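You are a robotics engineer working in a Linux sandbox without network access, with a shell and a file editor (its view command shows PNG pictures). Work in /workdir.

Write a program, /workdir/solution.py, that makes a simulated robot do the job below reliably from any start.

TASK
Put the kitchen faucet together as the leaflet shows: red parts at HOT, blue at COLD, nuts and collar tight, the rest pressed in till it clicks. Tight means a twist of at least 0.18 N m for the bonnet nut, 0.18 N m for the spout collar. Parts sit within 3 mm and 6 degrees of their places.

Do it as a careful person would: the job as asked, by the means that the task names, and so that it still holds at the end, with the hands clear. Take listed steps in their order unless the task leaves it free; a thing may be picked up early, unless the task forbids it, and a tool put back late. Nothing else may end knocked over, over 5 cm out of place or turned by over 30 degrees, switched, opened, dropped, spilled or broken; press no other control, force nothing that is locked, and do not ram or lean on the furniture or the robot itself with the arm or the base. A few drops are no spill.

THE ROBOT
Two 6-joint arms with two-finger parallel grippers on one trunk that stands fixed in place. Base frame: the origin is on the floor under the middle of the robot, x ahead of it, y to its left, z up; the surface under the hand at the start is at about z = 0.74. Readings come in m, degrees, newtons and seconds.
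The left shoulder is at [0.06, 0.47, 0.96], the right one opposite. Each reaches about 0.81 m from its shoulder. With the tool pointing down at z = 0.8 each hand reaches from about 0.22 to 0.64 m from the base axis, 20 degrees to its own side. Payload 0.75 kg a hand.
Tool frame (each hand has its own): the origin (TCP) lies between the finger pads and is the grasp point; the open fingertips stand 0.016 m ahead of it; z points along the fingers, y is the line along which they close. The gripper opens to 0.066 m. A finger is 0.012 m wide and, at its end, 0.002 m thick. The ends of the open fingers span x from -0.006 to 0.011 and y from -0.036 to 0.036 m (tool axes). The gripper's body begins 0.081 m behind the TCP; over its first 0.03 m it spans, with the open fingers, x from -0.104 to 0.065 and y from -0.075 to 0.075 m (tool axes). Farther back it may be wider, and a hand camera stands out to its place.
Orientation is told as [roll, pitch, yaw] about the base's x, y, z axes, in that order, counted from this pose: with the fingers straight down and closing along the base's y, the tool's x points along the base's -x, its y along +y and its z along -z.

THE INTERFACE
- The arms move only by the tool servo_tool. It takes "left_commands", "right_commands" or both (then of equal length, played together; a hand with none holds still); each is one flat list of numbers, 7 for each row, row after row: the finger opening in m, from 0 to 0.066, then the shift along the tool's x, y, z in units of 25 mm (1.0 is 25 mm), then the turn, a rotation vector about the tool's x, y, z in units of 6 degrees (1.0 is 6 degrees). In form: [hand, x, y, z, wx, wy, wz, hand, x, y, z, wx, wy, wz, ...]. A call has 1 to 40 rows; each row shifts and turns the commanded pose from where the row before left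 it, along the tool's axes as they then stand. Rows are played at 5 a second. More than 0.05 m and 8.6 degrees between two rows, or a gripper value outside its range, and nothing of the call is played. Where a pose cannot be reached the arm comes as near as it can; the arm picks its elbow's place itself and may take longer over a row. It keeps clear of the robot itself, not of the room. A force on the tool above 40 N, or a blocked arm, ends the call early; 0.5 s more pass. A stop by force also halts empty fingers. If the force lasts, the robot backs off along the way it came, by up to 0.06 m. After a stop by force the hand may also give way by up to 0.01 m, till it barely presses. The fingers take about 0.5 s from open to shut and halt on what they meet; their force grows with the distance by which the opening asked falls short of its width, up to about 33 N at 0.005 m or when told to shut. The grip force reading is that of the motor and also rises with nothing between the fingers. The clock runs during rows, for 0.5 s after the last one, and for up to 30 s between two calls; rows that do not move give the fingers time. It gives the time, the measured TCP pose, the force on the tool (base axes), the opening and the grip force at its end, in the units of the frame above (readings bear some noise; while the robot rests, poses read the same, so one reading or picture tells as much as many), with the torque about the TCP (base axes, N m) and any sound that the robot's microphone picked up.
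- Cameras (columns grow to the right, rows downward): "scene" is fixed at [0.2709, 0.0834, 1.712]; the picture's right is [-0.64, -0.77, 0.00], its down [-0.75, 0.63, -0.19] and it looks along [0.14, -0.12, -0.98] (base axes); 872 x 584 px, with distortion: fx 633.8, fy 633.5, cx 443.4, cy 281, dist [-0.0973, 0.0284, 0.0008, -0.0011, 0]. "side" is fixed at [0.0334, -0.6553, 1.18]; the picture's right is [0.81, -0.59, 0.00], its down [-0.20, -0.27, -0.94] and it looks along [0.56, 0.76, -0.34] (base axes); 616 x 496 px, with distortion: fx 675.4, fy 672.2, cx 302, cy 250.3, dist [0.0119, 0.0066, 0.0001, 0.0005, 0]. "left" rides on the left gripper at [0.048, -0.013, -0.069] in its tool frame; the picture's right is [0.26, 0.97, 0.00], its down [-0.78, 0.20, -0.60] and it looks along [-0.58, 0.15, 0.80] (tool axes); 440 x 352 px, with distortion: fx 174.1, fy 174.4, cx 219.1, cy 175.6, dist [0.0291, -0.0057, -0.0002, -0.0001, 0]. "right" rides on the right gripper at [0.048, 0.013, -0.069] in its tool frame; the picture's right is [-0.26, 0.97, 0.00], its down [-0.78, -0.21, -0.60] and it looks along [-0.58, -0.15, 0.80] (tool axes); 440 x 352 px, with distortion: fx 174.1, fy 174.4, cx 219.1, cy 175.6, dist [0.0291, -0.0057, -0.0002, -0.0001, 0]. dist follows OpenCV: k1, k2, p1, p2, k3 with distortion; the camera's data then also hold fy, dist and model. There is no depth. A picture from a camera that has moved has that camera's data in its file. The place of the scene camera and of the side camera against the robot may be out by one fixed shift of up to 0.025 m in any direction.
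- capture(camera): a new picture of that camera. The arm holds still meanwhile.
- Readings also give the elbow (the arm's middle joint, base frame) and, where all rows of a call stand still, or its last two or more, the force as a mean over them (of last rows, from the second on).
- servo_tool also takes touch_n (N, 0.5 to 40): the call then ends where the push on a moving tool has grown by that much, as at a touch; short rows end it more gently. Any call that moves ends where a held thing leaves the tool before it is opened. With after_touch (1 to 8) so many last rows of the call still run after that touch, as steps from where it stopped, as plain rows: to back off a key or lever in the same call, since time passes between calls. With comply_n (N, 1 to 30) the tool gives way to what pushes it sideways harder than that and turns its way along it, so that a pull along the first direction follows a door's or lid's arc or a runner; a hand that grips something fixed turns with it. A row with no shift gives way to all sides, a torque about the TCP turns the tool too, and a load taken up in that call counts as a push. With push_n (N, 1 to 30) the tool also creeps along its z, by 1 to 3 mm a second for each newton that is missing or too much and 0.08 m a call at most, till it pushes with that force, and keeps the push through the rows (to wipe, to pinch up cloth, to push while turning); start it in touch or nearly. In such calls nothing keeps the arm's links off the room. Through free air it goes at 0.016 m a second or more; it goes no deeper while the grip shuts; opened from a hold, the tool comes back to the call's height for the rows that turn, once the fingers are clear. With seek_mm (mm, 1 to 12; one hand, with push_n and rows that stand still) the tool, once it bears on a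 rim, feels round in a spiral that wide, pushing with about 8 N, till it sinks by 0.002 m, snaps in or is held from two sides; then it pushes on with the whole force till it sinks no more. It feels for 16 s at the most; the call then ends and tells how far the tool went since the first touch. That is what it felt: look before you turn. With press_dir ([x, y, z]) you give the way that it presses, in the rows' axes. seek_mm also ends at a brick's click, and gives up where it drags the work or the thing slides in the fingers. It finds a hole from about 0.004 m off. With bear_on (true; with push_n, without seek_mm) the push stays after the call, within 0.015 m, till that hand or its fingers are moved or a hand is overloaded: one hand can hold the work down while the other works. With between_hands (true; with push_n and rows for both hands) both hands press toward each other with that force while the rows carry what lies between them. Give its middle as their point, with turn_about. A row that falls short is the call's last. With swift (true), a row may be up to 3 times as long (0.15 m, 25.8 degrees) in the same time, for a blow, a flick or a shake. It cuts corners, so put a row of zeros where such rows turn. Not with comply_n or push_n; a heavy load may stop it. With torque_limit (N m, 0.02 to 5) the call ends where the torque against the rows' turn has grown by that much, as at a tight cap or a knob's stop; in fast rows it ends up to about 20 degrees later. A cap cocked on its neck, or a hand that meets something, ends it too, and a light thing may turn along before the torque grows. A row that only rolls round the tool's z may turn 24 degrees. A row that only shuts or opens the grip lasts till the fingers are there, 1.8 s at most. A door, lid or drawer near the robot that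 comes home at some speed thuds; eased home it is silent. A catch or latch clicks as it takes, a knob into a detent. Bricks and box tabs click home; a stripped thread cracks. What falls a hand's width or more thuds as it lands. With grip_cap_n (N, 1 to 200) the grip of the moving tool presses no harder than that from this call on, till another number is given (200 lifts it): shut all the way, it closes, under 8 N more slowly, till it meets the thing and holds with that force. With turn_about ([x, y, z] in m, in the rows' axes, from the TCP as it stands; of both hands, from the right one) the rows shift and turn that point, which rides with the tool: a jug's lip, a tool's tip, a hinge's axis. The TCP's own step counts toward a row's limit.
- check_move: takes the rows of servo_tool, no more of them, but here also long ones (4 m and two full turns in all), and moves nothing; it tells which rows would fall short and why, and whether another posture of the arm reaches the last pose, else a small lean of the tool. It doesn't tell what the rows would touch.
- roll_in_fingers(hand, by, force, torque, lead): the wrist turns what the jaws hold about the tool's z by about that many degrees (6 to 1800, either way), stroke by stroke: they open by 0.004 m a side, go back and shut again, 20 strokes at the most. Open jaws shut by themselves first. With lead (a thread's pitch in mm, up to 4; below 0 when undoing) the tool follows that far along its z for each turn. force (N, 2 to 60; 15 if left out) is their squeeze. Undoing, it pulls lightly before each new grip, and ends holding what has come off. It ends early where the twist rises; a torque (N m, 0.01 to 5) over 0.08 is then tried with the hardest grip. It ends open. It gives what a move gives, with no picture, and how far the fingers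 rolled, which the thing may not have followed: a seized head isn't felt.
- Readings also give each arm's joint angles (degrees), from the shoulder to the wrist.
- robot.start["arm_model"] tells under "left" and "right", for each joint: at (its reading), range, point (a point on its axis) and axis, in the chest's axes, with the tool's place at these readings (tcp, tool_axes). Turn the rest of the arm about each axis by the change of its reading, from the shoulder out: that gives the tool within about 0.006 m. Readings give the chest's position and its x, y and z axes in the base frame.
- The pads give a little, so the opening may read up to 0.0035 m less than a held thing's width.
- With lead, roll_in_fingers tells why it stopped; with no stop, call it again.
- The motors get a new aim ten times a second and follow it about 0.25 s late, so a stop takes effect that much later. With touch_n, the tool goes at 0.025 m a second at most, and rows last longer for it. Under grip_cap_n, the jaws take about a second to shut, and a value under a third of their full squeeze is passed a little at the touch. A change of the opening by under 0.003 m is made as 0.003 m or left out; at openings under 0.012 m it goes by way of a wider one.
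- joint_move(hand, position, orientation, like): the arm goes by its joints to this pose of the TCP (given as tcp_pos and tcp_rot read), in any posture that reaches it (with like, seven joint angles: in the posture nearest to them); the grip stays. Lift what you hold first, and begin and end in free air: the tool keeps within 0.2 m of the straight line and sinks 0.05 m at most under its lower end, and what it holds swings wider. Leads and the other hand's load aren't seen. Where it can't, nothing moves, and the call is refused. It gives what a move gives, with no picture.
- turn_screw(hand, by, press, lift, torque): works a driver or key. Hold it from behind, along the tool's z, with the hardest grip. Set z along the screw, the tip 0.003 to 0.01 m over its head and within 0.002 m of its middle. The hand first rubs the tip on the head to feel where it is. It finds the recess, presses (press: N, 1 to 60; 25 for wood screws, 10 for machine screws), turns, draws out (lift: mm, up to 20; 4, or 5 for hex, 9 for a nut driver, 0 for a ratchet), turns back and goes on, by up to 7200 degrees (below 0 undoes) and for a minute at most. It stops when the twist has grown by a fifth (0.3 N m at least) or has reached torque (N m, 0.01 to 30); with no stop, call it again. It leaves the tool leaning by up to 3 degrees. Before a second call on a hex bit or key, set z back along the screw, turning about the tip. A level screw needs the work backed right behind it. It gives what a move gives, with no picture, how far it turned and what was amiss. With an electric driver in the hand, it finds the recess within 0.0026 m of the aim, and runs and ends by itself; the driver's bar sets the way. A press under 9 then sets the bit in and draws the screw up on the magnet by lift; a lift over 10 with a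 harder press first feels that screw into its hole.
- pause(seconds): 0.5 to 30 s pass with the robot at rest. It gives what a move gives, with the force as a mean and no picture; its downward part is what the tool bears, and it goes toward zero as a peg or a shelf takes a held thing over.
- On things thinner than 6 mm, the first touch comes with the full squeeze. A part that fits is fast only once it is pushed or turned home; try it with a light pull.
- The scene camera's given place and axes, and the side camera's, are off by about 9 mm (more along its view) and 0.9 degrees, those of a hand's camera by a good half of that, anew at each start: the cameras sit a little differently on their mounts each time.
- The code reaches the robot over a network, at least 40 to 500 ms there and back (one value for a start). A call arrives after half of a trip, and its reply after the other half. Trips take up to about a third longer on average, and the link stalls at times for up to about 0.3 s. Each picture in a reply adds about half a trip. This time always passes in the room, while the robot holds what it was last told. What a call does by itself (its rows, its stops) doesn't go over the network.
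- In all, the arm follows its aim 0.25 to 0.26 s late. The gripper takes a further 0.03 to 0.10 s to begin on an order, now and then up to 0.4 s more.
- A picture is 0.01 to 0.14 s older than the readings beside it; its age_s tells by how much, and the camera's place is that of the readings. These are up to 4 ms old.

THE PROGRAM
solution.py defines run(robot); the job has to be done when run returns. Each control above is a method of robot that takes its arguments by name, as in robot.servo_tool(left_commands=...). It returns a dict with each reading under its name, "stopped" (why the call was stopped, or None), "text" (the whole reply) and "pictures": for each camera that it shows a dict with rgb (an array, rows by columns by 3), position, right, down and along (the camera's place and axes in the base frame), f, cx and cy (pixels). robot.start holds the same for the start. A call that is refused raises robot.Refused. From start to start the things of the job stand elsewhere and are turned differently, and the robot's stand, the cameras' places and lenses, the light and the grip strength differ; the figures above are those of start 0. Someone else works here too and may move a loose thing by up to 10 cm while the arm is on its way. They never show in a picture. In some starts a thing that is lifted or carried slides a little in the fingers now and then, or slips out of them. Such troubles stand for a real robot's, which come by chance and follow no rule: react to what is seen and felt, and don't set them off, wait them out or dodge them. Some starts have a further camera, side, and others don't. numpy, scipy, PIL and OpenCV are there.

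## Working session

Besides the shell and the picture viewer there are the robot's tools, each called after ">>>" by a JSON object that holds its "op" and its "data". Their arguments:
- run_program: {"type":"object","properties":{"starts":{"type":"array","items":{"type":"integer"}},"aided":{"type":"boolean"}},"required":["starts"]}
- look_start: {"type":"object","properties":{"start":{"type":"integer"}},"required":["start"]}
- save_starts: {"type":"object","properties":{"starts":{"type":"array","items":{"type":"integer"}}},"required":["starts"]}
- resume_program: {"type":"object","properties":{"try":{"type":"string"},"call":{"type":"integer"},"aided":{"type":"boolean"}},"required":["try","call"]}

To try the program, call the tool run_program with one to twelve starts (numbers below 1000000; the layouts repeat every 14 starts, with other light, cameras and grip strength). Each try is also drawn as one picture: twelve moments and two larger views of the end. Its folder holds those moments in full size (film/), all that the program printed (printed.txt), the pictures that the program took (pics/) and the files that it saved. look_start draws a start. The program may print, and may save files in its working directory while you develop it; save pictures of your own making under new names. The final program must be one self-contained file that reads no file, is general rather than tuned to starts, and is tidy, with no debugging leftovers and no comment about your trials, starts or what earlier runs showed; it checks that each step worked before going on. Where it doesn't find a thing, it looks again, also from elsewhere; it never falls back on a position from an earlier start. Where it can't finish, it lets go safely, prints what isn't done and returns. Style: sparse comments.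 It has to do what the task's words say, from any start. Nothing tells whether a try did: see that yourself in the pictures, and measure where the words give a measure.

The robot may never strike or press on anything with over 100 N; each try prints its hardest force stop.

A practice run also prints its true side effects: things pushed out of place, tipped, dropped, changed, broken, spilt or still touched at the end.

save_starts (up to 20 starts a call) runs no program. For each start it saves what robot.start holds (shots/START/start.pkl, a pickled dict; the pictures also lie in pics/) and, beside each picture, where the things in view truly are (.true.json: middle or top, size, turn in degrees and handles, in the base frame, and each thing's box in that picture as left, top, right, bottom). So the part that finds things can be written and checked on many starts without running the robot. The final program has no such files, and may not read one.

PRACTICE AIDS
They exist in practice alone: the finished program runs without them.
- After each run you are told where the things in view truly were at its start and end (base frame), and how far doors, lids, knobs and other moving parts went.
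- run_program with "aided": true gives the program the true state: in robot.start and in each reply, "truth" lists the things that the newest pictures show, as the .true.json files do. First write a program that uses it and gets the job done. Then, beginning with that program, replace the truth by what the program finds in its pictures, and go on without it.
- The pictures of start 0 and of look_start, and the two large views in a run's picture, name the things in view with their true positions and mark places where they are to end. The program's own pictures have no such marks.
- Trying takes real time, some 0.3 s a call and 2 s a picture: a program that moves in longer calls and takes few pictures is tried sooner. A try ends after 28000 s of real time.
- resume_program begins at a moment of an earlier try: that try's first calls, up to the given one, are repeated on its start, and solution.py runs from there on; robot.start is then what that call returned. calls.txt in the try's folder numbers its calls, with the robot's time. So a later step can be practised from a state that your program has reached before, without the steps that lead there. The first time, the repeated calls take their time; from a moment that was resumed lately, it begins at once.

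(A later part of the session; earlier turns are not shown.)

```bash
cd /workdir && cat src/a*.py src/b*.py
```

```text
import contextlib
import copy
import itertools

import cv2
import numpy as np
from numpy.linalg import inv, norm, solve
from scipy.sparse.csgraph import dijkstra
from scipy.spatial.transform import Rotation

MM, DEG = 1e-3, np.pi / 180
UP = np.array([0., 0., 1.])
DOWNWARD = np.diag([-1., 1., -1.])


# ---------------------------------------------------------------- geometry

def expm(v):
    return cv2.Rodrigues(np.asarray(v, float))[0]


def logm(R):
    return Rotation.from_matrix(R).as_rotvec()


def pose(p=(0, 0, 0), R=np.eye(3)):
    T = np.eye(4)
    T[:3, :3], T[:3, 3] = R, p
    return T


def twist(v):
    return pose(v[:3], expm(v[3:]))


def untwist(T):
    return np.r_[T[:3, 3], logm(T[:3, :3])]


def upright(p, yaw=0.):
    return pose(p, expm(UP * yaw))


def apply(T, P):
    return np.asarray(P) @ T[:3, :3].T + T[:3, 3]


def adjoint(T):
    """Carries a small twist from T's own frame to the outer one."""
    R = T[:3, :3]
    return np.block([[R, np.cross(T[:3, 3], R.T).T], [np.zeros((3, 3)), R]])


def nearest_rotation(columns):
    u, _, v = np.linalg.svd(np.array(columns, float).T)
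    return u @ v


def spread(mm, deg):
    """Covariance of a pose from its standard deviations."""
    return np.diag(np.r_[np.ones(3) * mm * MM, np.ones(3) * deg * DEG] ** 2)


def wrap(a, period=2 * np.pi):
    return (a + period / 2) % period - period / 2


def first(items):
    return items[0]


def heading(a):
    return np.array([np.cos(a), np.sin(a), 0.])


def bearing(d):
    return np.arctan2(d[1], d[0])


def yaw_of(T):
    return np.arctan2(T[1, 0] - T[0, 1], T[0, 0] + T[1, 1])


def tilt_of(T):
    return np.arctan2(norm(T[:2, 2]), T[2, 2])


def hand_pose(p, azimuth, lean=0.):
    """Tool pose with the fingers down, leaning toward the azimuth."""
    return pose(p, expm(UP * azimuth) @ expm([0, -lean, 0]) @ DOWNWARD)


# ---------------------------------------------------------------- edge fitting

ANY, RED, BLUE, BRASS, GREY, DARK, WHITE = range(7)
HUES = np.array([[0, 0, 0], [1, -.7, -.3], [-.8, 0, .8], [.45, .45, -.9], [-.8, 0, .8],
                 [-.33, -.33, -.33], [.33, .33, .33]])


class Picture:
    def __init__(self, data):
        self.rgb = cv2.GaussianBlur(data["rgb"].astype(np.float32), (0, 0), .6)
        self.f = np.array([data["f"], data.get("fy", data["f"])])
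        self.centre = np.array([data["cx"], data["cy"]])
        self.dist = np.array(data.get("dist", np.zeros(5)))
        self.T = pose(data["position"], nearest_rotation([data[k] for k in ("right", "down", "along")]))
        self.free = np.ones(self.rgb.shape[:2], np.uint8)

    def slopes(self, blur):
        """Gradients of the tint and of the brightness, along the columns and the rows."""
        known = self.__dict__.setdefault("known", {})
        if blur not in known:
            image = cv2.GaussianBlur(self.rgb, (0, 0), blur)
            light = image.mean(2, keepdims=True) + 10
            known[blur] = [cv2.Sobel(np.dstack([image / light, np.log(light)]), cv2.CV_32F, *d) / 8 for d in ((1, 0), (0, 1))]
        return known[blur]

    def pixels(self, X):
        n = np.clip(X[..., :2] / np.maximum(X[..., 2:], 1e-4), -1.9, 1.9)
        x, y, k = n[..., 0], n[..., 1], self.dist
        r = x * x + y * y
        g = 1 + r * (k[0] + r * k[1])
        return np.stack([x * g + 2 * k[2] * x * y + k[3] * (r + 2 * x * x),
                         y * g + 2 * k[3] * x * y + k[2] * (r + 2 * y * y)], -1) * self.f + self.centre

    def shows(self, X, u):
        h, w = self.free.shape
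        i, j = np.round(u[..., 1]).astype(int), np.round(u[..., 0]).astype(int)
        inside = (X[..., 2] > .008) & (i > 1) & (j > 1) & (i < h - 2) & (j < w - 2)
        return inside & (self.free[np.clip(i, 0, h - 1), np.clip(j, 0, w - 1)] > 0)

    def sample(self, u, image=None):
        u = u.astype(np.float32)
        return cv2.remap(self.rgb if image is None else image, u[..., 0], u[..., 1],
                         cv2.INTER_LINEAR, borderMode=cv2.BORDER_REPLICATE)

    def cover(self, X, margin=3):
        """Marks the hull of points in the camera's frame as hidden."""
        hull = cv2.convexHull(np.round(self.pixels(X)).astype(np.int32))
        cv2.fillConvexPoly(self.free, hull, 0)
        cv2.polylines(self.free, [hull], True, 0, 2 * margin)

    def project(self, T, edges):
        """Pixels, outward normals and visibility of edge points."""
        P, tangent, outward, _ = edges
        X = apply(T, P)
        u = self.pixels(X)
        t, o = (self.pixels(apply(T, P + 1e-4 * d)) - u for d in (tangent, outward))
        n = np.c_[t[:, 1], -t[:, 0]] / (norm(t, axis=1)[:, None] + 1e-12)
        return u, n * np.where((n * o).sum(1) < 0, -1, 1)[:, None], self.shows(X, u)

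    def probe(self, u, n, kind, reach):
        """Offset along each normal to the likeliest edge, and its weight."""
        s = np.arange(-reach - 1, reach + 1.01, .5)
        side = np.c_[-n[:, 1], n[:, 0]]
        line = sum(self.sample(u[:, None] + n[:, None] * s[:, None] + a * side[:, None]) for a in (-1, 0, 1)) / 3
        light = line.mean(2)
        step = (line[:, :-2] - line[:, 2:]) / (light.mean(1)[:, None, None] + 15)
        tint = line / (light[..., None] + 10)
        along = lambda g: np.maximum(np.einsum("nsc,nc->ns", g, HUES[kind]), 0)
        e = np.where(np.isin(kind, (RED, BLUE, DARK, WHITE))[:, None], along(step), norm(step, axis=2) / 1.7)
        if reach > 2.5:
            e = np.where(((kind > ANY) & (kind < DARK))[:, None], along(tint[:, :-2] - tint[:, 2:]), e)
        peak = (e[:, 1:-1] >= e[:, :-2]) & (e[:, 1:-1] > e[:, 2:])
        score = peak * np.sqrt(e[:, 1:-1]) * np.exp(-(s[2:-2] / reach) ** 2)
        i, j = np.arange(len(u)), score.argmax(1) + 1
        a, b, c = e[i, j - 1], e[i, j], e[i, j + 1]
        offset = s[j + 1] + .5 * np.clip(.5 * (a - c) / np.minimum(a - 2 * b + c, -1e-9), -.5, .5)
        return offset, (score.max(1) > 0) * b ** 2 / (b ** 2 + .05 ** 2)


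class Fit:
    """Fits a model's edges to views, given as pairs of a picture and its camera's pose.

    T is the model's pose and cov how far it may be off, in its own frame."""

    def __init__(self, views, model, T, cov, reaches=(4, 3, 2, 1.5, 1.5)):
        x, prior = np.zeros(6), inv(cov)
        self.T, self.info, self.quality, self.support = T, np.zeros((6, 6)), 0., 0.
        for reach in reaches:
            found = [self.match(pic, inv(camera) @ T, x, model, reach) for pic, camera in views]
            found = [f for f in found if f]
            if not found:
                return
            misses = lambda x: np.concatenate([f[0](x) for f in found])
            weight = np.concatenate([f[1] for f in found])
            r, sigma, step = misses(x), max(.3, reach / 4), np.zeros(6)
            J = np.stack([(misses(x + e * 1e-5) - r) / 1e-5 for e in np.eye(6)], 1)
            for power in (1, 1, 2, 2):
                w = weight / (1 + ((r + J @ step) / sigma) ** 2) ** power / (2 * sigma) ** 2
                H = J.T @ (J * w[:, None])
                step = -solve(H + prior, J.T @ (w * r) + prior @ x)
            x = x + step
        hits = weight * (abs(misses(x)) < .8)
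        self.T, self.info, self.quality, self.support = T @ twist(x), H, hits.mean(), hits.sum()

    @property
    def score(self):
        return self.quality * self.support

    @staticmethod
    def match(pic, T, x, model, reach):
        edges = model(inv(T @ twist(x))[:3, 3])
        u, n, ok = pic.project(T @ twist(x), edges)
        if ok.sum() < 8:
            return None
        P, u, n = edges[0][ok], u[ok], n[ok]
        offset, weight = pic.probe(u, n, edges[3][ok], reach)
        target = u + n * offset[:, None]
        return lambda x: ((pic.pixels(apply(T @ twist(x), P)) - target) * n).sum(1), weight


def survey(pic, T, model, moves, blur, most):
    """Edge evidence for a model at T in the camera's frame after each of the moves."""
    edges = model(inv(T)[:3, 3])
    edges = [e[::len(e) // most + 1] for e in edges]
    n, kind = pic.project(T, edges)[1], edges[3]
    tinted = (kind > ANY) & (kind < DARK)
    mix = np.c_[HUES[kind] * tinted[:, None], np.where(kind == DARK, -.5, .5) * ~tinted]
    scores = []
    for chunk in np.array_split(T @ moves, len(moves) // 2000 + 1):
        X = (edges[0] @ chunk[:, :3, :3].transpose(0, 2, 1) + chunk[:, None, :3, 3]).astype(np.float32)
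        u = pic.pixels(X)
        gx, gy = (np.einsum("mnc,nc->mn", pic.sample(u, slope), mix) for slope in pic.slopes(blur))
        across, along = -gx * n[:, 0] - gy * n[:, 1], abs(gx * n[:, 1] - gy * n[:, 0])
        across, along = np.where(kind == ANY, abs(across) / 2, across), np.where(kind == ANY, along / 2, along / 4)
        gain = np.sqrt(np.clip(across, 0, .1)) - np.sqrt(np.minimum(along, .1)) - .01
        scores.append((gain * pic.shows(X, u)).mean(1))
    return np.concatenate(scores)


def peaks(poses, scores, count, apart):
    """The best of the poses, each some way off the others."""
    scores = scores.copy()
    for _ in range(min(count, len(scores))):
        best = poses[scores.argmax()]
        yield best
        scores[(abs(poses - best)[:, :3] / [20 * apart, 20 * apart, 20 * apart, apart]).max((1, 2)) < 1] = -np.inf


def search(views, model, T, cov, moves, tries=3, blur=1., reaches=(3, 2, 1.5, 1.5)):
    """The best fit among the most promising of the moves."""
    scores = sum(survey(pic, inv(camera) @ T, model, moves, blur, 400) for pic, camera in views)
    fits = [Fit(views, model, T @ move, cov, reaches) for move in peaks(moves, scores, tries, 3 * MM)]
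    return max(fits, key=lambda f: f.score)


def scan(pics, model, low, high, z, yaws, count):
    """Likely poses of an upright model in a rectangle, by all the pictures that show it."""
    poses, scores, tile = [], [], .064
    shifts = lattice(*[np.arange(-.03, .031, .004)] * 2, [0], [0])
    for x, y in itertools.product(*(np.arange(a + tile / 2, b + tile / 2, tile) for a, b in zip(low, high))):
        near = []
        for pic in pics:
            X = apply(inv(pic.T), shifts[::51, :3, 3] + [x, y, z])
            if (pic.shows(X, pic.pixels(X)) & (norm(X, axis=1) < .5)).any():
                near.append(pic)
        for yaw in yaws if near else []:
            T, moves = upright([x, y, z], yaw), upright([0, 0, 0], -yaw) @ shifts @ upright([0, 0, 0], yaw)
            poses.append(T @ moves)
            scores.append(sum(survey(pic, inv(pic.T) @ T, model, moves, 1.5, 48) for pic in near) / np.sqrt(len(near) + 1))
    return list(peaks(np.concatenate(poses), np.concatenate(scores), count, .02)) if poses else []


def lattice(*ranges):
    """All moves by x, y, z and yaw from four lists."""
    x, y, z, a = (g.ravel() for g in np.meshgrid(*ranges))
    moves = np.tile(np.eye(4), (len(x), 1, 1))
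    moves[:, :3, 3] = np.c_[x, y, z]
    moves[:, :2, :2] = np.c_[np.cos(a), -np.sin(a), np.sin(a), np.cos(a)].reshape(-1, 2, 2)
    return moves


def span(half, step):
    n = int(round(half / step))
    return np.arange(-n, n + 1) * step


# A model maps the eye's place to its visible edges: points, tangents, outward directions, kinds.

def segment(a, b, outward, kind, step=2 * MM):
    a, b = np.array(a, float), np.array(b, float)
    n = max(1, int(norm(b - a) / step + .437))
    P = a + (b - a) * (np.arange(n)[:, None] + .5) / n
    return P, np.tile((b - a) / norm(b - a), (n, 1)), np.tile(outward, (n, 1)), np.full(n, kind)


def ring(centre, r, kind, n=32):
    a = np.arange(n) * 2 * np.pi / n
    out = np.c_[np.cos(a), np.sin(a), 0 * a]
    return centre + r * out, np.cross(UP, out), out, np.full(n, kind)


def flanks(centre, r, z0, z1, eye, kind):
    d = eye[:2] - centre[:2]
    if norm(d) < 1.1 * r:
        return []
    outs = [heading(bearing(d) + s * np.arccos(r / norm(d))) for s in (1, -1)]
    return [segment(centre + r * o + z0 * UP, centre + r * o + z1 * UP, o, kind) for o in outs]


def joined(pieces):
    return [np.concatenate(x) for x in zip(*pieces)]


def placed(T, edges):
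    return apply(T, edges[0]), edges[1] @ T[:3, :3].T, edges[2] @ T[:3, :3].T, edges[3]


def behind_cylinder(P, eye, centre, r, z0, z1):
    d, q = eye - P + 1e-9, P - centre
    a, b, c = (d[:, :2] ** 2).sum(1), (q * d)[:, :2].sum(1), (q[:, :2] ** 2).sum(1) - r * r
    root = np.sqrt(np.maximum(b * b - a * c, 0))
    ends = np.sort((np.array([z0, z1]) - q[:, 2:]) / d[:, 2:])
    return np.minimum(np.minimum((root - b) / a, ends[:, 1]), 1) > np.maximum(np.maximum(-(root + b) / a, ends[:, 0]), 0)


def behind_box(P, eye, low, high):
    a, b = ((np.array(c) - P) / (eye - P + 1e-9) for c in (low, high))
    return np.minimum(np.maximum(a, b).min(1), 1) > np.maximum(np.minimum(a, b).max(1), 0)
```

```bash
cd /workdir && cat src/c*.py
```

```text
# ---------------------------------------------------------------- shapes

TABLE, SLAB, DECK, PORT_TOP = .74, .7908, .8098, .835
SLAB_BOX = np.array([(-.0643, -.159, 0), (.0643, .159, SLAB)])
BENCH, SHELF = ((-.27, -.35), (.12, .34)), np.array([.03, .36])
HOT, MIDDLE, COLD = (np.array([0, y, 0.]) for y in (.1016, 0, -.1016))
PORTS = [(HOT, 13.95 * MM, 10.13 * MM), (MIDDLE, 15.45 * MM, 12.2 * MM), (COLD, 13.95 * MM, 10.13 * MM)]


def rectangle(x0, x1, y0, y1, z):
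    corners = np.array([(x0, y0, z), (x1, y0, z), (x1, y1, z), (x0, y1, z)])
    for a, b in zip(corners, np.roll(corners, 1, 0)):
        yield a, b, (a + b) / 2 - corners.mean(0)


def faucet_body(eye):
    pieces = []
    for a, b, out in rectangle(*SLAB_BOX.T[:2].ravel(), SLAB):
        drop = .02 * UP * ((eye - a) @ out > 0)
        pieces.append(segment(a - drop, b - drop, out / 20 - drop, GREY, 5 * MM))
    for s, kind in ((1, RED), (-1, BLUE)):
        pieces += [segment(*side, kind, 2.5 * MM) for side in rectangle(-.05875, -.03673, s * .0766, s * .1266, SLAB)]
    for centre, outer, bore in PORTS:
        top = centre + PORT_TOP * UP
        rim = ring(top, outer, BRASS)
        rim[3][rim[2] @ (eye - top) > outer] = ANY
        pieces += [rim, ring(top, bore, ANY)] + flanks(centre, outer, DECK + .003, PORT_TOP - .002, eye, BRASS)
    edges = joined(pieces)
    hidden = behind_box(edges[0], eye, (-.031, -.135, SLAB), (.031, .135, DECK + MM))
    for centre, outer, _ in PORTS:
        hidden |= behind_cylinder(edges[0], eye, centre, outer - .4 * MM, SLAB, PORT_TOP - .4 * MM)
    return [e[~hidden] for e in edges]


def finger_section(width, side, back):
    """Corners of a finger's cross-section, so many mm behind its tip."""
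    front, rear = 8.33 + .2 * back, -1.5 - .359 * back
    inner, outer = (side * (width / 2 / MM + y) for y in (.101 * back, 1.71 + .448 * back))
    return np.c_[[front, front, rear, rear], [inner, outer, outer, inner], np.full(4, 15.8 - back)] * MM


def fingers(width):
    def model(eye):
        pieces = []
        for side in (1, -1):
            tip, near, far = (finger_section(width, side, back) for back in (0, 22, 45))
            faces = side * np.cross(near - tip, np.roll(tip, -1, 0) - tip)
            faces /= norm(faces, axis=1)[:, None]
            seen = ((eye - tip) * faces).sum(1) > 0
            for i in range(4):
                if seen[i] != seen[i - 1]:
                    pieces.append(segment(tip[i], (near if i in (1, 2) else far)[i], faces[i] + faces[i - 1], DARK, 1.5 * MM))
                if seen[i]:
                    pieces.append(segment(tip[i], tip[(i + 1) % 4], UP, DARK))
        return joined(pieces)
    return model


def gripper_hulls(width):
    for side in (1, -1):
        yield np.r_[finger_section(width, side, 0), finger_section(width, side, 72)]
        yield np.array([(x, side * (width / 2 + y), z) for x in (-.03, .021)
                        for y, z in ((.008, -.036), (.026, -.036), (.036, -.05), (.036, -.075), (.01, -.075))])
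    yield np.array(list(itertools.product((-.1, .0), (-.075, .075), (-.069, -.072))))


def grid(low, high, step):
    return np.array(list(itertools.product(*(np.linspace(a, b, int((b - a) / step) + 2) for a, b in zip(low, high)))))


GRIPPER_BODY = np.concatenate([grid(*box) for box in (
    ((-30, -76, -105), (26, 76, -80), 14), ((-116, -26, -137), (-60, 26, -96), 14), ((-60, -16, -135), (-30, 16, -105), 17),
    ((26, -27, -92), (66, 27, -62), 14), ((-35, -35, -230), (35, 35, -105), 24))]) * MM


def gripper_points(width):
    blades = [finger_section(width, side, back) for side in (1, -1) for back in (0, 4, 9, 15, 22, 30, 40, 50)]
    knuckle = grid((-.03, width / 2 + .008, -.075), (.021, width / 2 + .032, -.042), .018)
    return np.concatenate([GRIPPER_BODY, knuckle, knuckle * [1, -1, 1], *blades, *((b + np.roll(b, 1, 0)) / 2 for b in blades)])


def outside(excess):
    """Signed distance from a box, given how far a point exceeds it along each axis."""
    return norm(np.maximum(excess, 0), axis=-1) + np.minimum(excess.max(-1), 0)


def box_distance(P, low, high):
    return outside(np.maximum(np.array(low) - P, P - high))


def cylinder_distance(P, r, z0, z1):
    return outside(np.c_[norm(P[:, :2], axis=1) - r, np.maximum(z0 - P[:, 2], P[:, 2] - z1)])


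NEAR, ROUND, FAR = 1, 0, -1


class Part:
    """A round part, in mm from its foot: solids (radius, from, to), rims (radius, height, kind, side),
    walls and coloured bands (radius, from, to, kind)."""

    period, tilt, rest = 0., 0., np.eye(4)

    def __init__(self, name, solids, rims, walls=(), bands=()):
        self.name, self.solids = name, np.array(solids) * MM
        self.rims = [(r * MM, z * MM, kind, side) for r, z, kind, side in rims]
        self.walls, self.bands = ([(r * MM, z0 * MM, z1 * MM, kind) for r, z0, z1, kind in each] for each in (walls, bands))
        self.radius, _, self.height = self.solids.max(0)
        self.points = np.concatenate(self.hulls())

    def pieces(self, eye):
        for r, z, kind, side in self.rims:
            rim = ring(z * UP, r, kind, 16 + 2 * int(r / MM))
            yield [e[side * (rim[2] @ eye - r) >= 0] for e in rim]
        for r, z0, z1, kind in self.walls:
            yield from flanks(np.zeros(3), r, z0, z1, eye, kind)
        yield from self.limbs(eye)

    def limbs(self, eye):
        return []

    def stripes(self, eye):
        for r, z0, z1, kind in self.bands:
            for z, end in ((z0, -UP), (z1, UP)):
                P, tangent, out, kinds = ring(z * UP, r, kind, 48)
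                yield [e[out @ eye > r] for e in (P, tangent, np.tile(end, (48, 1)), kinds)]

    def hides(self, P, eye):
        return np.any([behind_cylinder(P, eye, np.zeros(3), r - .5 * MM, z0 + .3 * MM, z1 - 1.5 * MM) for r, z0, z1 in self.solids], 0)

    def hulls(self):
        return [np.r_[ring(z0 * UP, r, 0, 12)[0], ring(z1 * UP, r, 0, 12)[0]] for r, z0, z1 in self.solids]

    def distance(self, P):
        return np.min([cylinder_distance(P, *solid) for solid in self.solids], 0)

    def __call__(self, eye):
        edges = joined(self.pieces(eye))
        seen = ~self.hides(edges[0], eye)
        return [e[seen] for e in edges]


class Handle(Part):
    period = np.pi / 2
    balls = [23.7 * MM * heading(a) + 22 * MM * UP for a in np.arange(4) * np.pi / 2]

    def limbs(self, eye):
        for ball in self.balls:
            out = ball * [1, 1, 0] / norm(ball[:2])
            across = np.cross(out, eye - ball) / norm(np.cross(out, eye - ball))
            for side in (across, -across):
                yield segment(ball - .012 * out + .0028 * side, ball - .005 * out + .0028 * side, side, GREY, 1.5 * MM)
            along = np.cross(eye - ball, across) / norm(eye - ball)
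            a = np.radians(np.arange(-120, 121, 24))[:, None]
            rim = np.cos(a) * along + np.sin(a) * across
            yield ball + .0048 * rim, np.cos(a) * across - np.sin(a) * along, rim, np.full(len(a), GREY)

    def hulls(self):
        cube = np.array(list(itertools.product((-.005, .005), repeat=3)))
        return super().hulls() + [np.r_[ball + cube, ball * [0, 0, 1] + cube] for ball in self.balls]

    def distance(self, P):
        return np.minimum(super().distance(P), cylinder_distance(P, .029, .017, .027))


class Spout(Part):
    """The gooseneck, with its outlet toward -x."""

    period, tube, seal, bend, shoulder, outlet = 2 * np.pi, .0089, .0203, .055, .1515, np.array([-.11, 0, 0])

    def __init__(self, name, lowest):
        a = np.linspace(0, np.pi, 50)[:, None]
        rise = np.arange(lowest, self.shoulder, .003)[:, None]
        self.line = np.r_[rise * UP, self.bend * (np.cos(a) - 1) * [1, 0, 0] + (self.shoulder + self.bend * np.sin(a)) * UP,
                          self.outlet + np.arange(.148, .131, -.003)[:, None] * UP]
        super().__init__(name, [(8.9, 0, 217)], [])

    def pieces(self, eye):
        along = np.gradient(self.line, axis=0)
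        along /= norm(along, axis=1)[:, None]
        toward = eye - self.line
        toward -= along * (toward * along).sum(1)[:, None]
        far = norm(toward, axis=1)[:, None]
        k = np.minimum(self.tube / far, .9)
        for side in (1, -1):
            out = (side * np.cross(along, toward) * np.sqrt(1 - k * k) + k * toward) / far
            yield self.line + self.tube * out, along, out, np.full(len(out), ANY)
        yield from flanks(self.outlet, .0108, .114, .129, eye, ANY)

    def slip(self, pic, T):
        """How far up from a pose, in the camera's frame, the upper O-ring puts the spout. Unseen, it's below the picture."""
        z = np.arange(-.03, .05, .0005)
        near = np.array([heading(bearing(inv(T)[:3, 3]) + a) for a in span(.6, .3)])
        X = apply(T, self.tube * near[:, None] + z[:, None] * UP)
        u = pic.pixels(X)
        shown, light = pic.shows(X, u)[2], np.log(pic.sample(u).mean((0, 2)) + 10)
        step = (np.roll(light, -2) - np.roll(light, 2)) * shown
        edges = z[2:-2][(step > np.maximum(np.roll(step, -1), .3))[2:-2] & (step >= np.roll(step, 1))[2:-2]]
        return (edges.max() if len(edges) else z[shown.argmax()] - .005) - self.seal

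    def hides(self, P, eye):
        return np.zeros(len(P), bool)

    def hulls(self):
        line = np.r_[np.zeros((1, 3)), self.line[::5], [self.outlet + .122 * UP]]
        ball = np.r_[np.eye(3), -np.eye(3)] * .011
        return [np.r_[a + ball, b + ball] for a, b in zip(line, line[1:])]

    def distance(self, P):
        x, z = P[:, 0] + self.bend, P[:, 2] - self.shoulder
        legs = np.minimum(np.hypot(x - self.bend, np.maximum(-P[:, 2], 0)), np.hypot(x + self.bend, np.maximum(.122 - P[:, 2], 0)))
        return np.hypot(np.where(z > 0, np.hypot(x, z) - self.bend, legs), P[:, 1]) - .011


class Stance:
    """A way in which a part can lie on the table. Rest is its pose over the place where it lies."""

    def __init__(self, shape, kinds, tilt, spin=0):
        self.shape, self.kinds, self.tilt, self.period = shape, kinds, tilt * DEG, 2 * np.pi * (tilt % 180 > 0)
        R = expm([0, self.tilt, 0]) @ expm(UP * spin * DEG)
        x, _, z = R @ shape.points.T
        self.rest = pose([-(x.min() + x.max()) / 2, 0, -z.min()], R)

    def __call__(self, eye):
        eye, pieces = apply(inv(self.rest), eye), []
        for (r, z0, z1), kind in zip(self.shape.solids, self.kinds):
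            pieces += flanks(np.zeros(3), r, z0, z1, eye, kind)
            for z, end in ((z0, -UP), (z1, UP)):
                P, tangent, out, kinds = ring(z * UP, r, kind, 16 + 2 * int(r / MM))
                pieces.append([e[(out @ eye > r) | ((eye - z * UP) @ end > 0)] for e in (P, tangent, out + end, kinds)])
        edges = joined([*pieces, *self.shape.limbs(eye)])
        edges[3][self.shape.hides(edges[0], 2 * edges[0] - eye)] = ANY
        edges = joined([edges, *self.shape.stripes(eye)])
        seen = ~self.shape.hides(edges[0], eye)
        return placed(self.rest, [e[seen] for e in edges])


class Board:
    """A wooden block that parts come in."""

    period, tilt, rest = 2 * np.pi, 0., np.eye(4)

    def __init__(self, name, low, high):
        self.name, self.low, self.high = name, np.array(low) * MM, np.array(high) * MM

    def distance(self, P):
        return box_distance(P, self.low, self.high)

    def __call__(self, eye):
        return joined(segment(*side, ANY, 5 * MM) for side in rectangle(*np.c_[self.low, self.high][:2].ravel(), self.high[2]))


def cartridge(name, colour):
    return Part(name, [(10, 0, 25), (12.45, 25, 28), (8.2, 28, 40), (3.9, 40, 56)],
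                [(3.25, 56, ANY, ROUND), (8, 38.4, colour, FAR), (8.2, 28, colour, NEAR), (3.9, 40, ANY, NEAR),
                 (12.45, 28, ANY, ROUND), (12.45, 25, ANY, NEAR)],
                [(3.9, 41, 55, ANY), (8.2, 29, 38, colour), (10, 15, 24, ANY)],
                [(10, 4, 7, colour), (10, 17, 20, colour), (8.2, 28.3, 39.7, colour)])


def button(name, colour):
    return Part(name, [(3.5, 0, 5), (9.1, 5, 14)], [(9, 14, colour, FAR), (9, 5, colour, NEAR)], [(9.1, 6, 13, colour)])


RED_CARTRIDGE, BLUE_CARTRIDGE = cartridge("red cartridge", RED), cartridge("blue cartridge", BLUE)
RED_BUTTON, BLUE_BUTTON = button("red button", RED), button("blue button", BLUE)
NUT = Part("bonnet nut", [(17, 16, 18.2), (18.9, 0, 16)],
           [(17, 18.2, ANY, ROUND), (8.55, 16.8, ANY, ROUND), (18.9, 1.2, BRASS, NEAR)], [(18.9, 2, 15, BRASS)])
COLLAR = Part("spout collar", [(18.5, 23, 25.1), (20.4, 0, 23)], [(18.45, 25.1, GREY, ROUND), (9.72, 23.95, ANY, ROUND)])
HANDLE = Handle("cross handle", [(14.3, 0, 2), (11, 2, 32.1)], [(11, 32.1, GREY, ROUND), (4.5, 31.3, ANY, ROUND)])
BUSHING = Part("spout bushing", [(12, 0, 20), (13.6, 20, 29)],
               [(13.5, 29, WHITE, FAR), (13.3, 29, ANY, NEAR), (9.1, 29, DARK, ROUND), (13.6, 20, ANY, NEAR)], [(13.6, 21, 28, ANY)])
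SPOUT, BARE_SPOUT = Spout("spout", .05), Spout("spout", .003)
SPOUT_BOARD, CARTRIDGE_BOARD = Board("spout board", (-95, -36, 0), (95, 36, 44)), Board("cartridge board", (-102, -40, 0), (102, 40, 18))

# How many there are of each shape, the holes in the boards that parts come in (mm), and where to look first for the others.
STOCK = [(CARTRIDGE_BOARD, 1), (SPOUT_BOARD, 1), (SPOUT, 1), (NUT, 2), (COLLAR, 1), (HANDLE, 2),
         (BUSHING, 1), (RED_CARTRIDGE, 1), (BLUE_CARTRIDGE, 1), (RED_BUTTON, 1), (BLUE_BUTTON, 1)]
HOLES = {SPOUT: (SPOUT_BOARD, (75, 18, 2)), BUSHING: (SPOUT_BOARD, (-76, -16, 24)),
         RED_CARTRIDGE: (CARTRIDGE_BOARD, (-72, 0, 4)), BLUE_CARTRIDGE: (CARTRIDGE_BOARD, (-17, 0, 4)),
         RED_BUTTON: (CARTRIDGE_BOARD, (33, 0, 13)), BLUE_BUTTON: (CARTRIDGE_BOARD, (78, 0, 13))}
ZONES = {CARTRIDGE_BOARD: ((-.2, .15), (.11, .34)), SPOUT_BOARD: ((-.14, -.33), (.11, -.14)), HANDLE: ((-.27, -.35), (-.04, .34))}
STANCES = {shape: [Stance(shape, kinds, tilt) for tilt in tilts] for shape, kinds, tilts in (
    (BUSHING, (GREY, GREY), (0, 85, 180)), (RED_CARTRIDGE, (ANY, ANY, RED, ANY), (0, 84)), (BLUE_CARTRIDGE, (ANY, ANY, BLUE, ANY), (0, 84)),
    (RED_BUTTON, (RED, RED), (0, 41, 90, 180)), (BLUE_BUTTON, (BLUE, BLUE), (0, 41, 90, 180)))}
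STANCES[HANDLE] = [HANDLE] + [Stance(HANDLE, (GREY, GREY), *angles) for angles in ((45, 11), (45, -11), (56, 45))]
# Tilts from which a part that is let go drops into a stance nearer to upright.
BRINKS = {BUSHING: (16, 115), HANDLE: (18,), RED_CARTRIDGE: (8,), BLUE_CARTRIDGE: (8,), RED_BUTTON: (110,), BLUE_BUTTON: (110,)}
```

```bash
cd /workdir && cat src/d*.py
```

```text
# ---------------------------------------------------------------- one arm

class Trouble(Exception):
    """A step went wrong and may be tried again."""


class Lost(Trouble):
    """A thing isn't where it was taken to be."""


JOINTS = [0, 1, 3, 4, 5, 6]
OPEN, SHUT = .066, .003
PLATFORM = .15, .82  # front and top of the robot's own stand
PAD, WRIST = np.array([.0034, 0, .011]), np.array([0, 0, -.2])  # the middle of the grip and of the wrist, in the tool's frame
SAG = np.array([0, 1.19, .57, 0, .05, 0]) * DEG
FRICTION = np.array([.25, .7, .38, .12, .08, .29]) * DEG
STIFFNESS = np.array([43, 262, 222, 75, 38, 10.4])
CALIBRATION_PRIOR = 1 / np.r_[.04, .04, .003, [2.5 * DEG] * 6, [6 * MM] * 3, [.5 * DEG] * 3] ** 2
VIEW_NOISE = spread(.35, .12)


def find_faucet(pic, model, cov):
    """The faucet's fit in a picture whose pose is known to within a covariance, or None."""
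    cov, slab = adjoint(pic.T) @ cov @ adjoint(pic.T).T, adjoint(pose(SLAB * UP))
    doubt = np.sqrt(np.diag(inv(slab) @ cov @ inv(slab).T)[:3].max())
    fit, vague = Fit([(pic, pic.T)], model, np.eye(4), cov), doubt > 4 * MM
    if vague or fit.quality < .6:
        wide = span(np.clip(2 * doubt, .024, .12), .004)
        moves = lattice(wide, wide, [0], span((12 if vague else 4) * DEG, 2 * DEG))
        far = search([(pic, pic.T)], model, np.eye(4), cov + slab @ spread(6, 1) @ slab.T, moves, 5, 1.5, (9, 6, 4, 3, 2, 1.5, 1.5))
        if far.score > fit.score + (0 if vague else 20 + fit.score / 4):
            fit = far
    if fit.support > 40 and fit.quality > max(.52 - fit.support / 2000, .4):
        return fit


class Arm:
    """Moves one arm in the faucet's frame, calibrated by what its camera sees."""

    def __init__(self, robot, side):
        self.robot, self.side, self.sign = robot, side, 1 if side == "left" else -1
        start, model = robot.start, robot.start["arm_model"][side]
        chest = pose(start["chest position"], nearest_rotation(start["chest axes"]))
        self.zero = np.radians(model["at"])[JOINTS]
        self.limits = np.radians(model["range"])[JOINTS] + np.array([3, -3]) * DEG
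        self.points = apply(chest, np.array(model["point"])[JOINTS])
        axes = np.array(model["axis"])[JOINTS] @ chest[:3, :3].T
        self.axes = axes / norm(axes, axis=1)[:, None]
        self.rest = chest @ pose(model["tcp"], nearest_rotation(model["tool_axes"]))
        self.base, self.errors, self.sightings = pose([-.5, 0, 0]), np.zeros(15), {}
        self.cov, self.fix = np.diag(1 / CALIBRATION_PRIOR), np.eye(4)
        self.sounds, self.failures = [], []
        self.read(start)
        self.mount = inv(self.chain(self.q)[0]) @ Picture(start["pictures"][side]).T
        self.finger_fit = self.thing = self.held = self.gripped = None
        self.opening, self.sag, self.drift, self.rub = OPEN, SAG.copy(), np.zeros(6), np.zeros(6)
        self.aim, self.load = self.q - SAG, np.zeros(3)

    # Kinematics

    def chain(self, q):
        """Tool pose and Jacobian in the base frame, as the motors reckon them."""
        T, points, axes = np.eye(4), [], []
        for point, axis, turn in zip(self.points, self.axes, q - self.zero):
            points.append(apply(T, point))
            axes.append(T[:3, :3] @ axis)
            R = expm(axis * turn)
            T = T @ pose(point - R @ point, R)
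        T, axes = T @ self.rest, np.array(axes)
        return T, np.r_[np.cross(axes, T[:3, 3] - np.array(points)).T, axes.T]

    def forward(self, q):
        """True tool pose and Jacobian in the faucet's frame."""
        T, J = self.chain(q + self.errors[3:9])
        B = self.fix @ pose(self.errors[:3]) @ self.base
        return B @ T, np.kron(np.eye(2), B[:3, :3]) @ J

    @property
    def tool(self):
        return self.forward(self.q)[0]

    @property
    def eye(self):
        return self.mount @ twist(self.errors[9:])

    def azimuth(self, p):
        return bearing(p - apply(pose(self.errors[:3]) @ self.base, self.points[1]))

    def allows(self, q, spare=0):
        """Tells whether a posture keeps off the joints' ends, the singular postures and the robot's stand."""
        slack = min(*(q - self.limits[:, 0]), *(self.limits[:, 1] - q), q[2] - 17 * DEG, q[4] - 9 * DEG, 84 * DEG - abs(q[3]))
        return slack > spare * 5 * DEG and outside(apply(self.chain(q)[0], GRIPPER_BODY)[:, ::2] - PLATFORM).min() > .039 + spare * .007

    def outline(self, q, body):
        """Where points that ride on the tool lie, and some round the forearm."""
        T, J = self.forward(q)
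        inward = J[3:, 3] * np.sign(self.axes[3] @ (self.points[2] - self.points[4]))
        forearm = apply(T, WRIST) + np.arange(0, .24, .025)[:, None] * inward
        return np.concatenate([apply(T, body), *(forearm + .035 * d for d in np.r_[np.eye(3)[:2], -np.eye(3)])])

    def inverse(self, goal, seed=None):
        """Joint angles for a tool pose, or None if it's out of easy reach."""
        q = seed
        if seed is None:
            q = np.array([0, 25, 75, 0, 70, 0]) * DEG
            q[0] = self.azimuth(self.forward(q)[0][:3, 3]) - self.azimuth(goal[:3, 3])
            turn = self.forward(q)[0][:3, :3].T @ goal[:3, 1]
            q[5] = np.arctan2(turn[0], turn[1])
        for _ in range(25):
            T, J = self.forward(q)
            e = np.r_[goal[:3, 3] - T[:3, 3], logm(goal[:3, :3] @ T[:3, :3].T)]
            if abs(e).max() < 2e-5:
                q = wrap(q)
                return q if self.allows(q) else None
            step = solve(J.T @ J + 1e-6 * np.eye(6), J.T @ e)
            q = q + step / max(1, abs(step).max() / .4)
        return None

    # Motion

    def read(self, reply):
        get = lambda name: np.array(reply[f"{self.side}_{name}"], float)
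        q = np.radians(get("joint angles"))[JOINTS]
        T, J = self.chain(q)
        R = Rotation.from_euler("xyz", get("tcp_rot"), degrees=True).as_matrix() @ DOWNWARD
        e, w = np.r_[get("tcp_pos") - T[:3, 3], logm(R @ T[:3, :3].T)], np.repeat([100., 1.], 3)
        self.q = q + solve(J.T * w @ J + np.eye(6), J.T * w @ e)
        self.width, self.squeeze = float(get("width")), float(get("gripper_force"))
        self.force = self.base[:3, :3] @ get("mean force" if f"{self.side}_mean force" in reply else "force")
        self.torque = self.base[:3, :3] @ get("wrist_torque")
        self.reply = reply
        if reply.get("heard"):
            self.sounds.append(str(reply["heard"]))

    def heft(self, q):
        """Scales sag and friction, which at the shoulder grow with the reach."""
        lever = apply(self.chain(q)[0], [0, 0, -.13]) - self.points[1]
        return np.array([1, norm(lever[:2]) / .5, 1, 1, 1, 1])

    def play(self, aims, opening=None, rest=1, **options):
        """Sends joint aims as rows of the tool's steps."""
        self.opening = self.opening if opening is None else float(np.clip(opening, 0, OPEN))
        rows, before = [], self.chain(self.aim)[0]
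        for aim in [*aims, *[aims[-1] if len(aims) else self.aim] * rest]:
            after = self.chain(aim)[0]
            step = untwist(inv(before) @ after)
            n = int(max(norm(step[:3]) / .049, norm(step[3:]) / (8.4 * DEG))) + 1
            for i in range(n):
                shift = expm(-step[3:] * i / n) @ step[:3] / n
                rows.append(([self.opening, *(shift / .025), *(step[3:] / n / (6 * DEG))], aim))
            before = after
        for i in range(0, len(rows), 40):
            reply = self.servo([round(float(x), 6) for row, _ in rows[i:i + 40] for x in row], **options)
            self.aim = rows[i:i + 40][-1][1]
            if reply["stopped"] or any("out of reach" in key for key in reply):
                self.jump(self.q)
                raise Trouble(reply["stopped"] or f"the {self.side} hand fell short")

    def servo(self, numbers, **options):
        reply = self.robot.servo_tool(**{self.side + "_commands": numbers}, **options)
        self.read(reply)
        return reply

    def seek(self):
        """Has the robot feel round for the hole under what the hand holds."""
        self.servo([self.opening, 0, 0, 0, 0, 0, 0] * 3, push_n=5, seek_mm=4, press_dir=(-self.tool[2, :3]).tolist())
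        self.jump(self.q)

    def jump(self, q):
        """Goes straight to joint angles, which also pins down the command."""
        self.drift, self.rub, self.load = np.zeros(6), np.zeros(6), np.zeros(3)
        self.aim = q - self.sag * self.heft(q)
        T = self.chain(self.aim)[0]
        angles = Rotation.from_matrix(T[:3, :3] @ DOWNWARD).as_euler("xyz", degrees=True)
        self.read(self.robot.joint_move(hand=self.side, position=T[:3, 3].tolist(), orientation=angles.tolist(),
                                        like=np.insert(np.degrees(self.aim), 2, 0).tolist()))

    def follow(self, path, load=None, tip=PAD, **options):
        """Runs through joint angles, leading each joint by its sag and friction.

        In contact, the load is the force that a point of the tool is to end up exerting."""
        aims, start, last, before = [], self.q, self.q, self.load
        self.load = np.zeros(3) + (0 if load is None else load)
        path = list(path) + [path[-1]] * (int(norm(self.load - before) / 4) + 1 - len(path))
        for i, q in enumerate(path):
            self.rub = np.clip(self.rub + (q - last) / (.04 * DEG), -1, 1)
            self.drift = self.drift * np.exp(-abs(q - last) / (3 * DEG))
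            lead, heft = np.zeros(6), self.heft(q)
            if load is not None:
                T, J = self.forward(q)
                force = before + (self.load - before) * (i + 1) / len(path)
                lead = (adjoint(pose(-T[:3, :3] @ tip)) @ J)[:3].T @ force / STIFFNESS
                self.rub = np.where(abs(q - last) < .5 * DEG, np.clip(self.rub + lead / (.1 * DEG), -1, 1), self.rub)
            aims.append(q + (FRICTION * self.rub - self.sag) * heft - self.drift + lead)
            last = q
        try:
            self.play(aims, **options)
        except Trouble:
            if load is None and self.width > SHUT:
                self.retrace([start, *path])
            raise
        if load is None:
            error = np.clip(self.q - self.aim + (FRICTION * self.rub - self.sag) * heft, -DEG, DEG)
            self.sag, self.drift = np.clip(self.sag + .2 * error / heft, SAG - .5 * DEG, SAG + .5 * DEG), .8 * error

    def retrace(self, way):
        """Goes back along a way on which the arm was stopped."""
        got = norm(np.array(way) - self.q, axis=1).argmin()
        self.follow(way[max(got - 1, 0)::-1], load=0)

    def reach(self, goal):
        q = self.inverse(goal)
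        if q is None:
            raise Trouble(f"the {self.side} hand can't reach {goal[:3, 3].round(3)}")
        return q

    def swing(self, start, end, pace):
        """Joint angles from one posture to another, eased at both ends, and how far along each is."""
        way = norm((self.forward(end)[0] - self.forward(start)[0])[:3, 3])
        s = np.linspace(0, 1, int(1.5 * max(way / pace, abs(end - start).max() / (8 * DEG))) + 2)[1:]
        s = s * s * (3 - 2 * s)
        return start + s[:, None] * (end - start), s

    def move(self, goal, pace, **options):
        """Goes to a tool pose in a straight line."""
        here, path = self.tool[:3, 3], []
        for guess, s in zip(*self.swing(self.q, self.reach(goal), pace)):
            q = self.inverse(pose(here + s * (goal[:3, 3] - here), self.forward(guess)[0][:3, :3]), guess)
            path.append(guess if q is None else q)
        self.follow(path, **options)

    def miss(self, goal, tip=PAD):
        """How far a point of the tool, and the tool's turn, fall short of a pose."""
        T = self.tool
        return np.r_[apply(goal, tip) - apply(T, tip), logm(goal[:3, :3] @ T[:3, :3].T)]

    def settle(self, goal, tip=PAD, within=.7 * MM, tries=4):
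        """Creeps up on a pose, mostly with the big joints, which take finer steps."""
        weight = 1 / np.array([.2 * MM, .2 * MM, .6 * MM, .5 * DEG, .5 * DEG, DEG]) ** 2
        for _ in range(tries):
            e = self.miss(goal, tip)
            if norm(e[:2]) < within and abs(e[2]) < 2 * within and norm(e[3:]) < DEG:
                return True
            T, J = self.forward(self.q)
            J = adjoint(pose(-T[:3, :3] @ tip)) @ J
            cost = 1 / (np.array([1, 1, 1, .5, .5, .7]) * DEG) ** 2
            for _ in range(2):
                step = solve(J.T * weight @ J + np.diag(cost), J.T * weight @ e)
                idle = abs(step) < np.array([.04, .07, .05, .3, .3, .4]) * DEG
                cost[idle] = 1e12
            self.follow([self.q + step * ~idle], rest=1)
        return False

    def grip(self, opening, **options):
        self.play([], opening, rest=3, **options)

    def fold(self):
        """Draws the hand in toward its shoulder, where it can swing freely."""
        azimuth = self.azimuth(self.tool[:3, 3])
        shoulder = apply(self.base, self.points[1]) * [1, 1, 0]
        self.jump(self.inverse(hand_pose(shoulder + .255 * heading(azimuth) + 1.04 * UP, azimuth)))

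    # Sight

    def look(self):
        pic = Picture(self.robot.capture(camera=self.side)["pictures"][self.side])
        pic.T, pic.q = self.tool @ self.eye, self.q
        for hull in gripper_hulls(self.width):
            pic.cover(apply(inv(self.eye), hull))
        return pic

    def find_fingers(self):
        """Places the camera against the open fingers."""
        pic = self.look()
        pic.free[:] = 1
        moves = lattice(span(.014, .002), span(.014, .002), span(.018, .002), [0])
        fit = search([(pic, self.mount)], fingers(self.width), np.eye(4), spread(4, .5), moves, 4, 1.5, (6, 4, 3, 2, 1.5, 1.5))
        if fit.quality < .7:
            return False
        eye = inv(fit.T) @ self.mount
        self.finger_fit = eye, inv(inv(adjoint(eye).T @ fit.info @ adjoint(eye) + np.eye(6)) + spread(.2, .15))
        self.calibrate()
        return True

    def camera_jacobian(self, q):
        T, J = self.forward(q)
        back = adjoint(inv(self.eye)) @ np.kron(np.eye(2), T[:3, :3].T)
        return T @ self.eye, np.c_[back[:, :3], back @ J, np.eye(6)]

    def calibrate(self):
        """Solves for the base's shift, the joints' offsets and the camera's mounting."""
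        self.fix = np.eye(4)
        for _ in range(3):
            terms = []
            for q, (seen, weight) in self.sightings.items():
                camera, J = self.camera_jacobian(np.array(q))
                terms.append((untwist(inv(seen) @ camera), J, weight))
            if self.finger_fit:
                terms.append((untwist(inv(self.finger_fit[0]) @ self.eye), np.eye(15)[9:], self.finger_fit[1]))
            step = np.zeros(15)
            for robust in (0, .1, .1, .1):
                A, b = np.diag(CALIBRATION_PRIOR), CALIBRATION_PRIOR * self.errors
                for e, J, W in terms:
                    left = e + J @ step
                    JW = J.T @ W / (1 + robust * left @ W @ left)
                    A, b = A + JW @ J, b + JW @ e
                step = -solve(A, b)
            self.errors, self.cov = self.errors + step, inv(A)
            if abs(step).max() < 5e-4:
                break

    def register(self, pic, model=faucet_body):
        """Refines the calibration, and the picture's pose, by the faucet in it."""
        pic.T, J = self.camera_jacobian(pic.q)
        fit = find_faucet(pic, model, 2 * J @ self.cov @ J.T + 8 * VIEW_NOISE)
        if not fit:
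            return False
        seen = inv(fit.T) @ pic.T
        weight = inv(inv(adjoint(seen).T @ fit.info @ adjoint(seen) + np.eye(6)) + VIEW_NOISE)
        self.sightings[tuple(pic.q)] = seen, weight
        self.calibrate()
        camera = self.camera_jacobian(pic.q)[0]
        pic.T = camera @ twist(VIEW_NOISE @ weight @ untwist(inv(camera) @ seen))
        self.fix = pic.T @ inv(camera)
        return True
```

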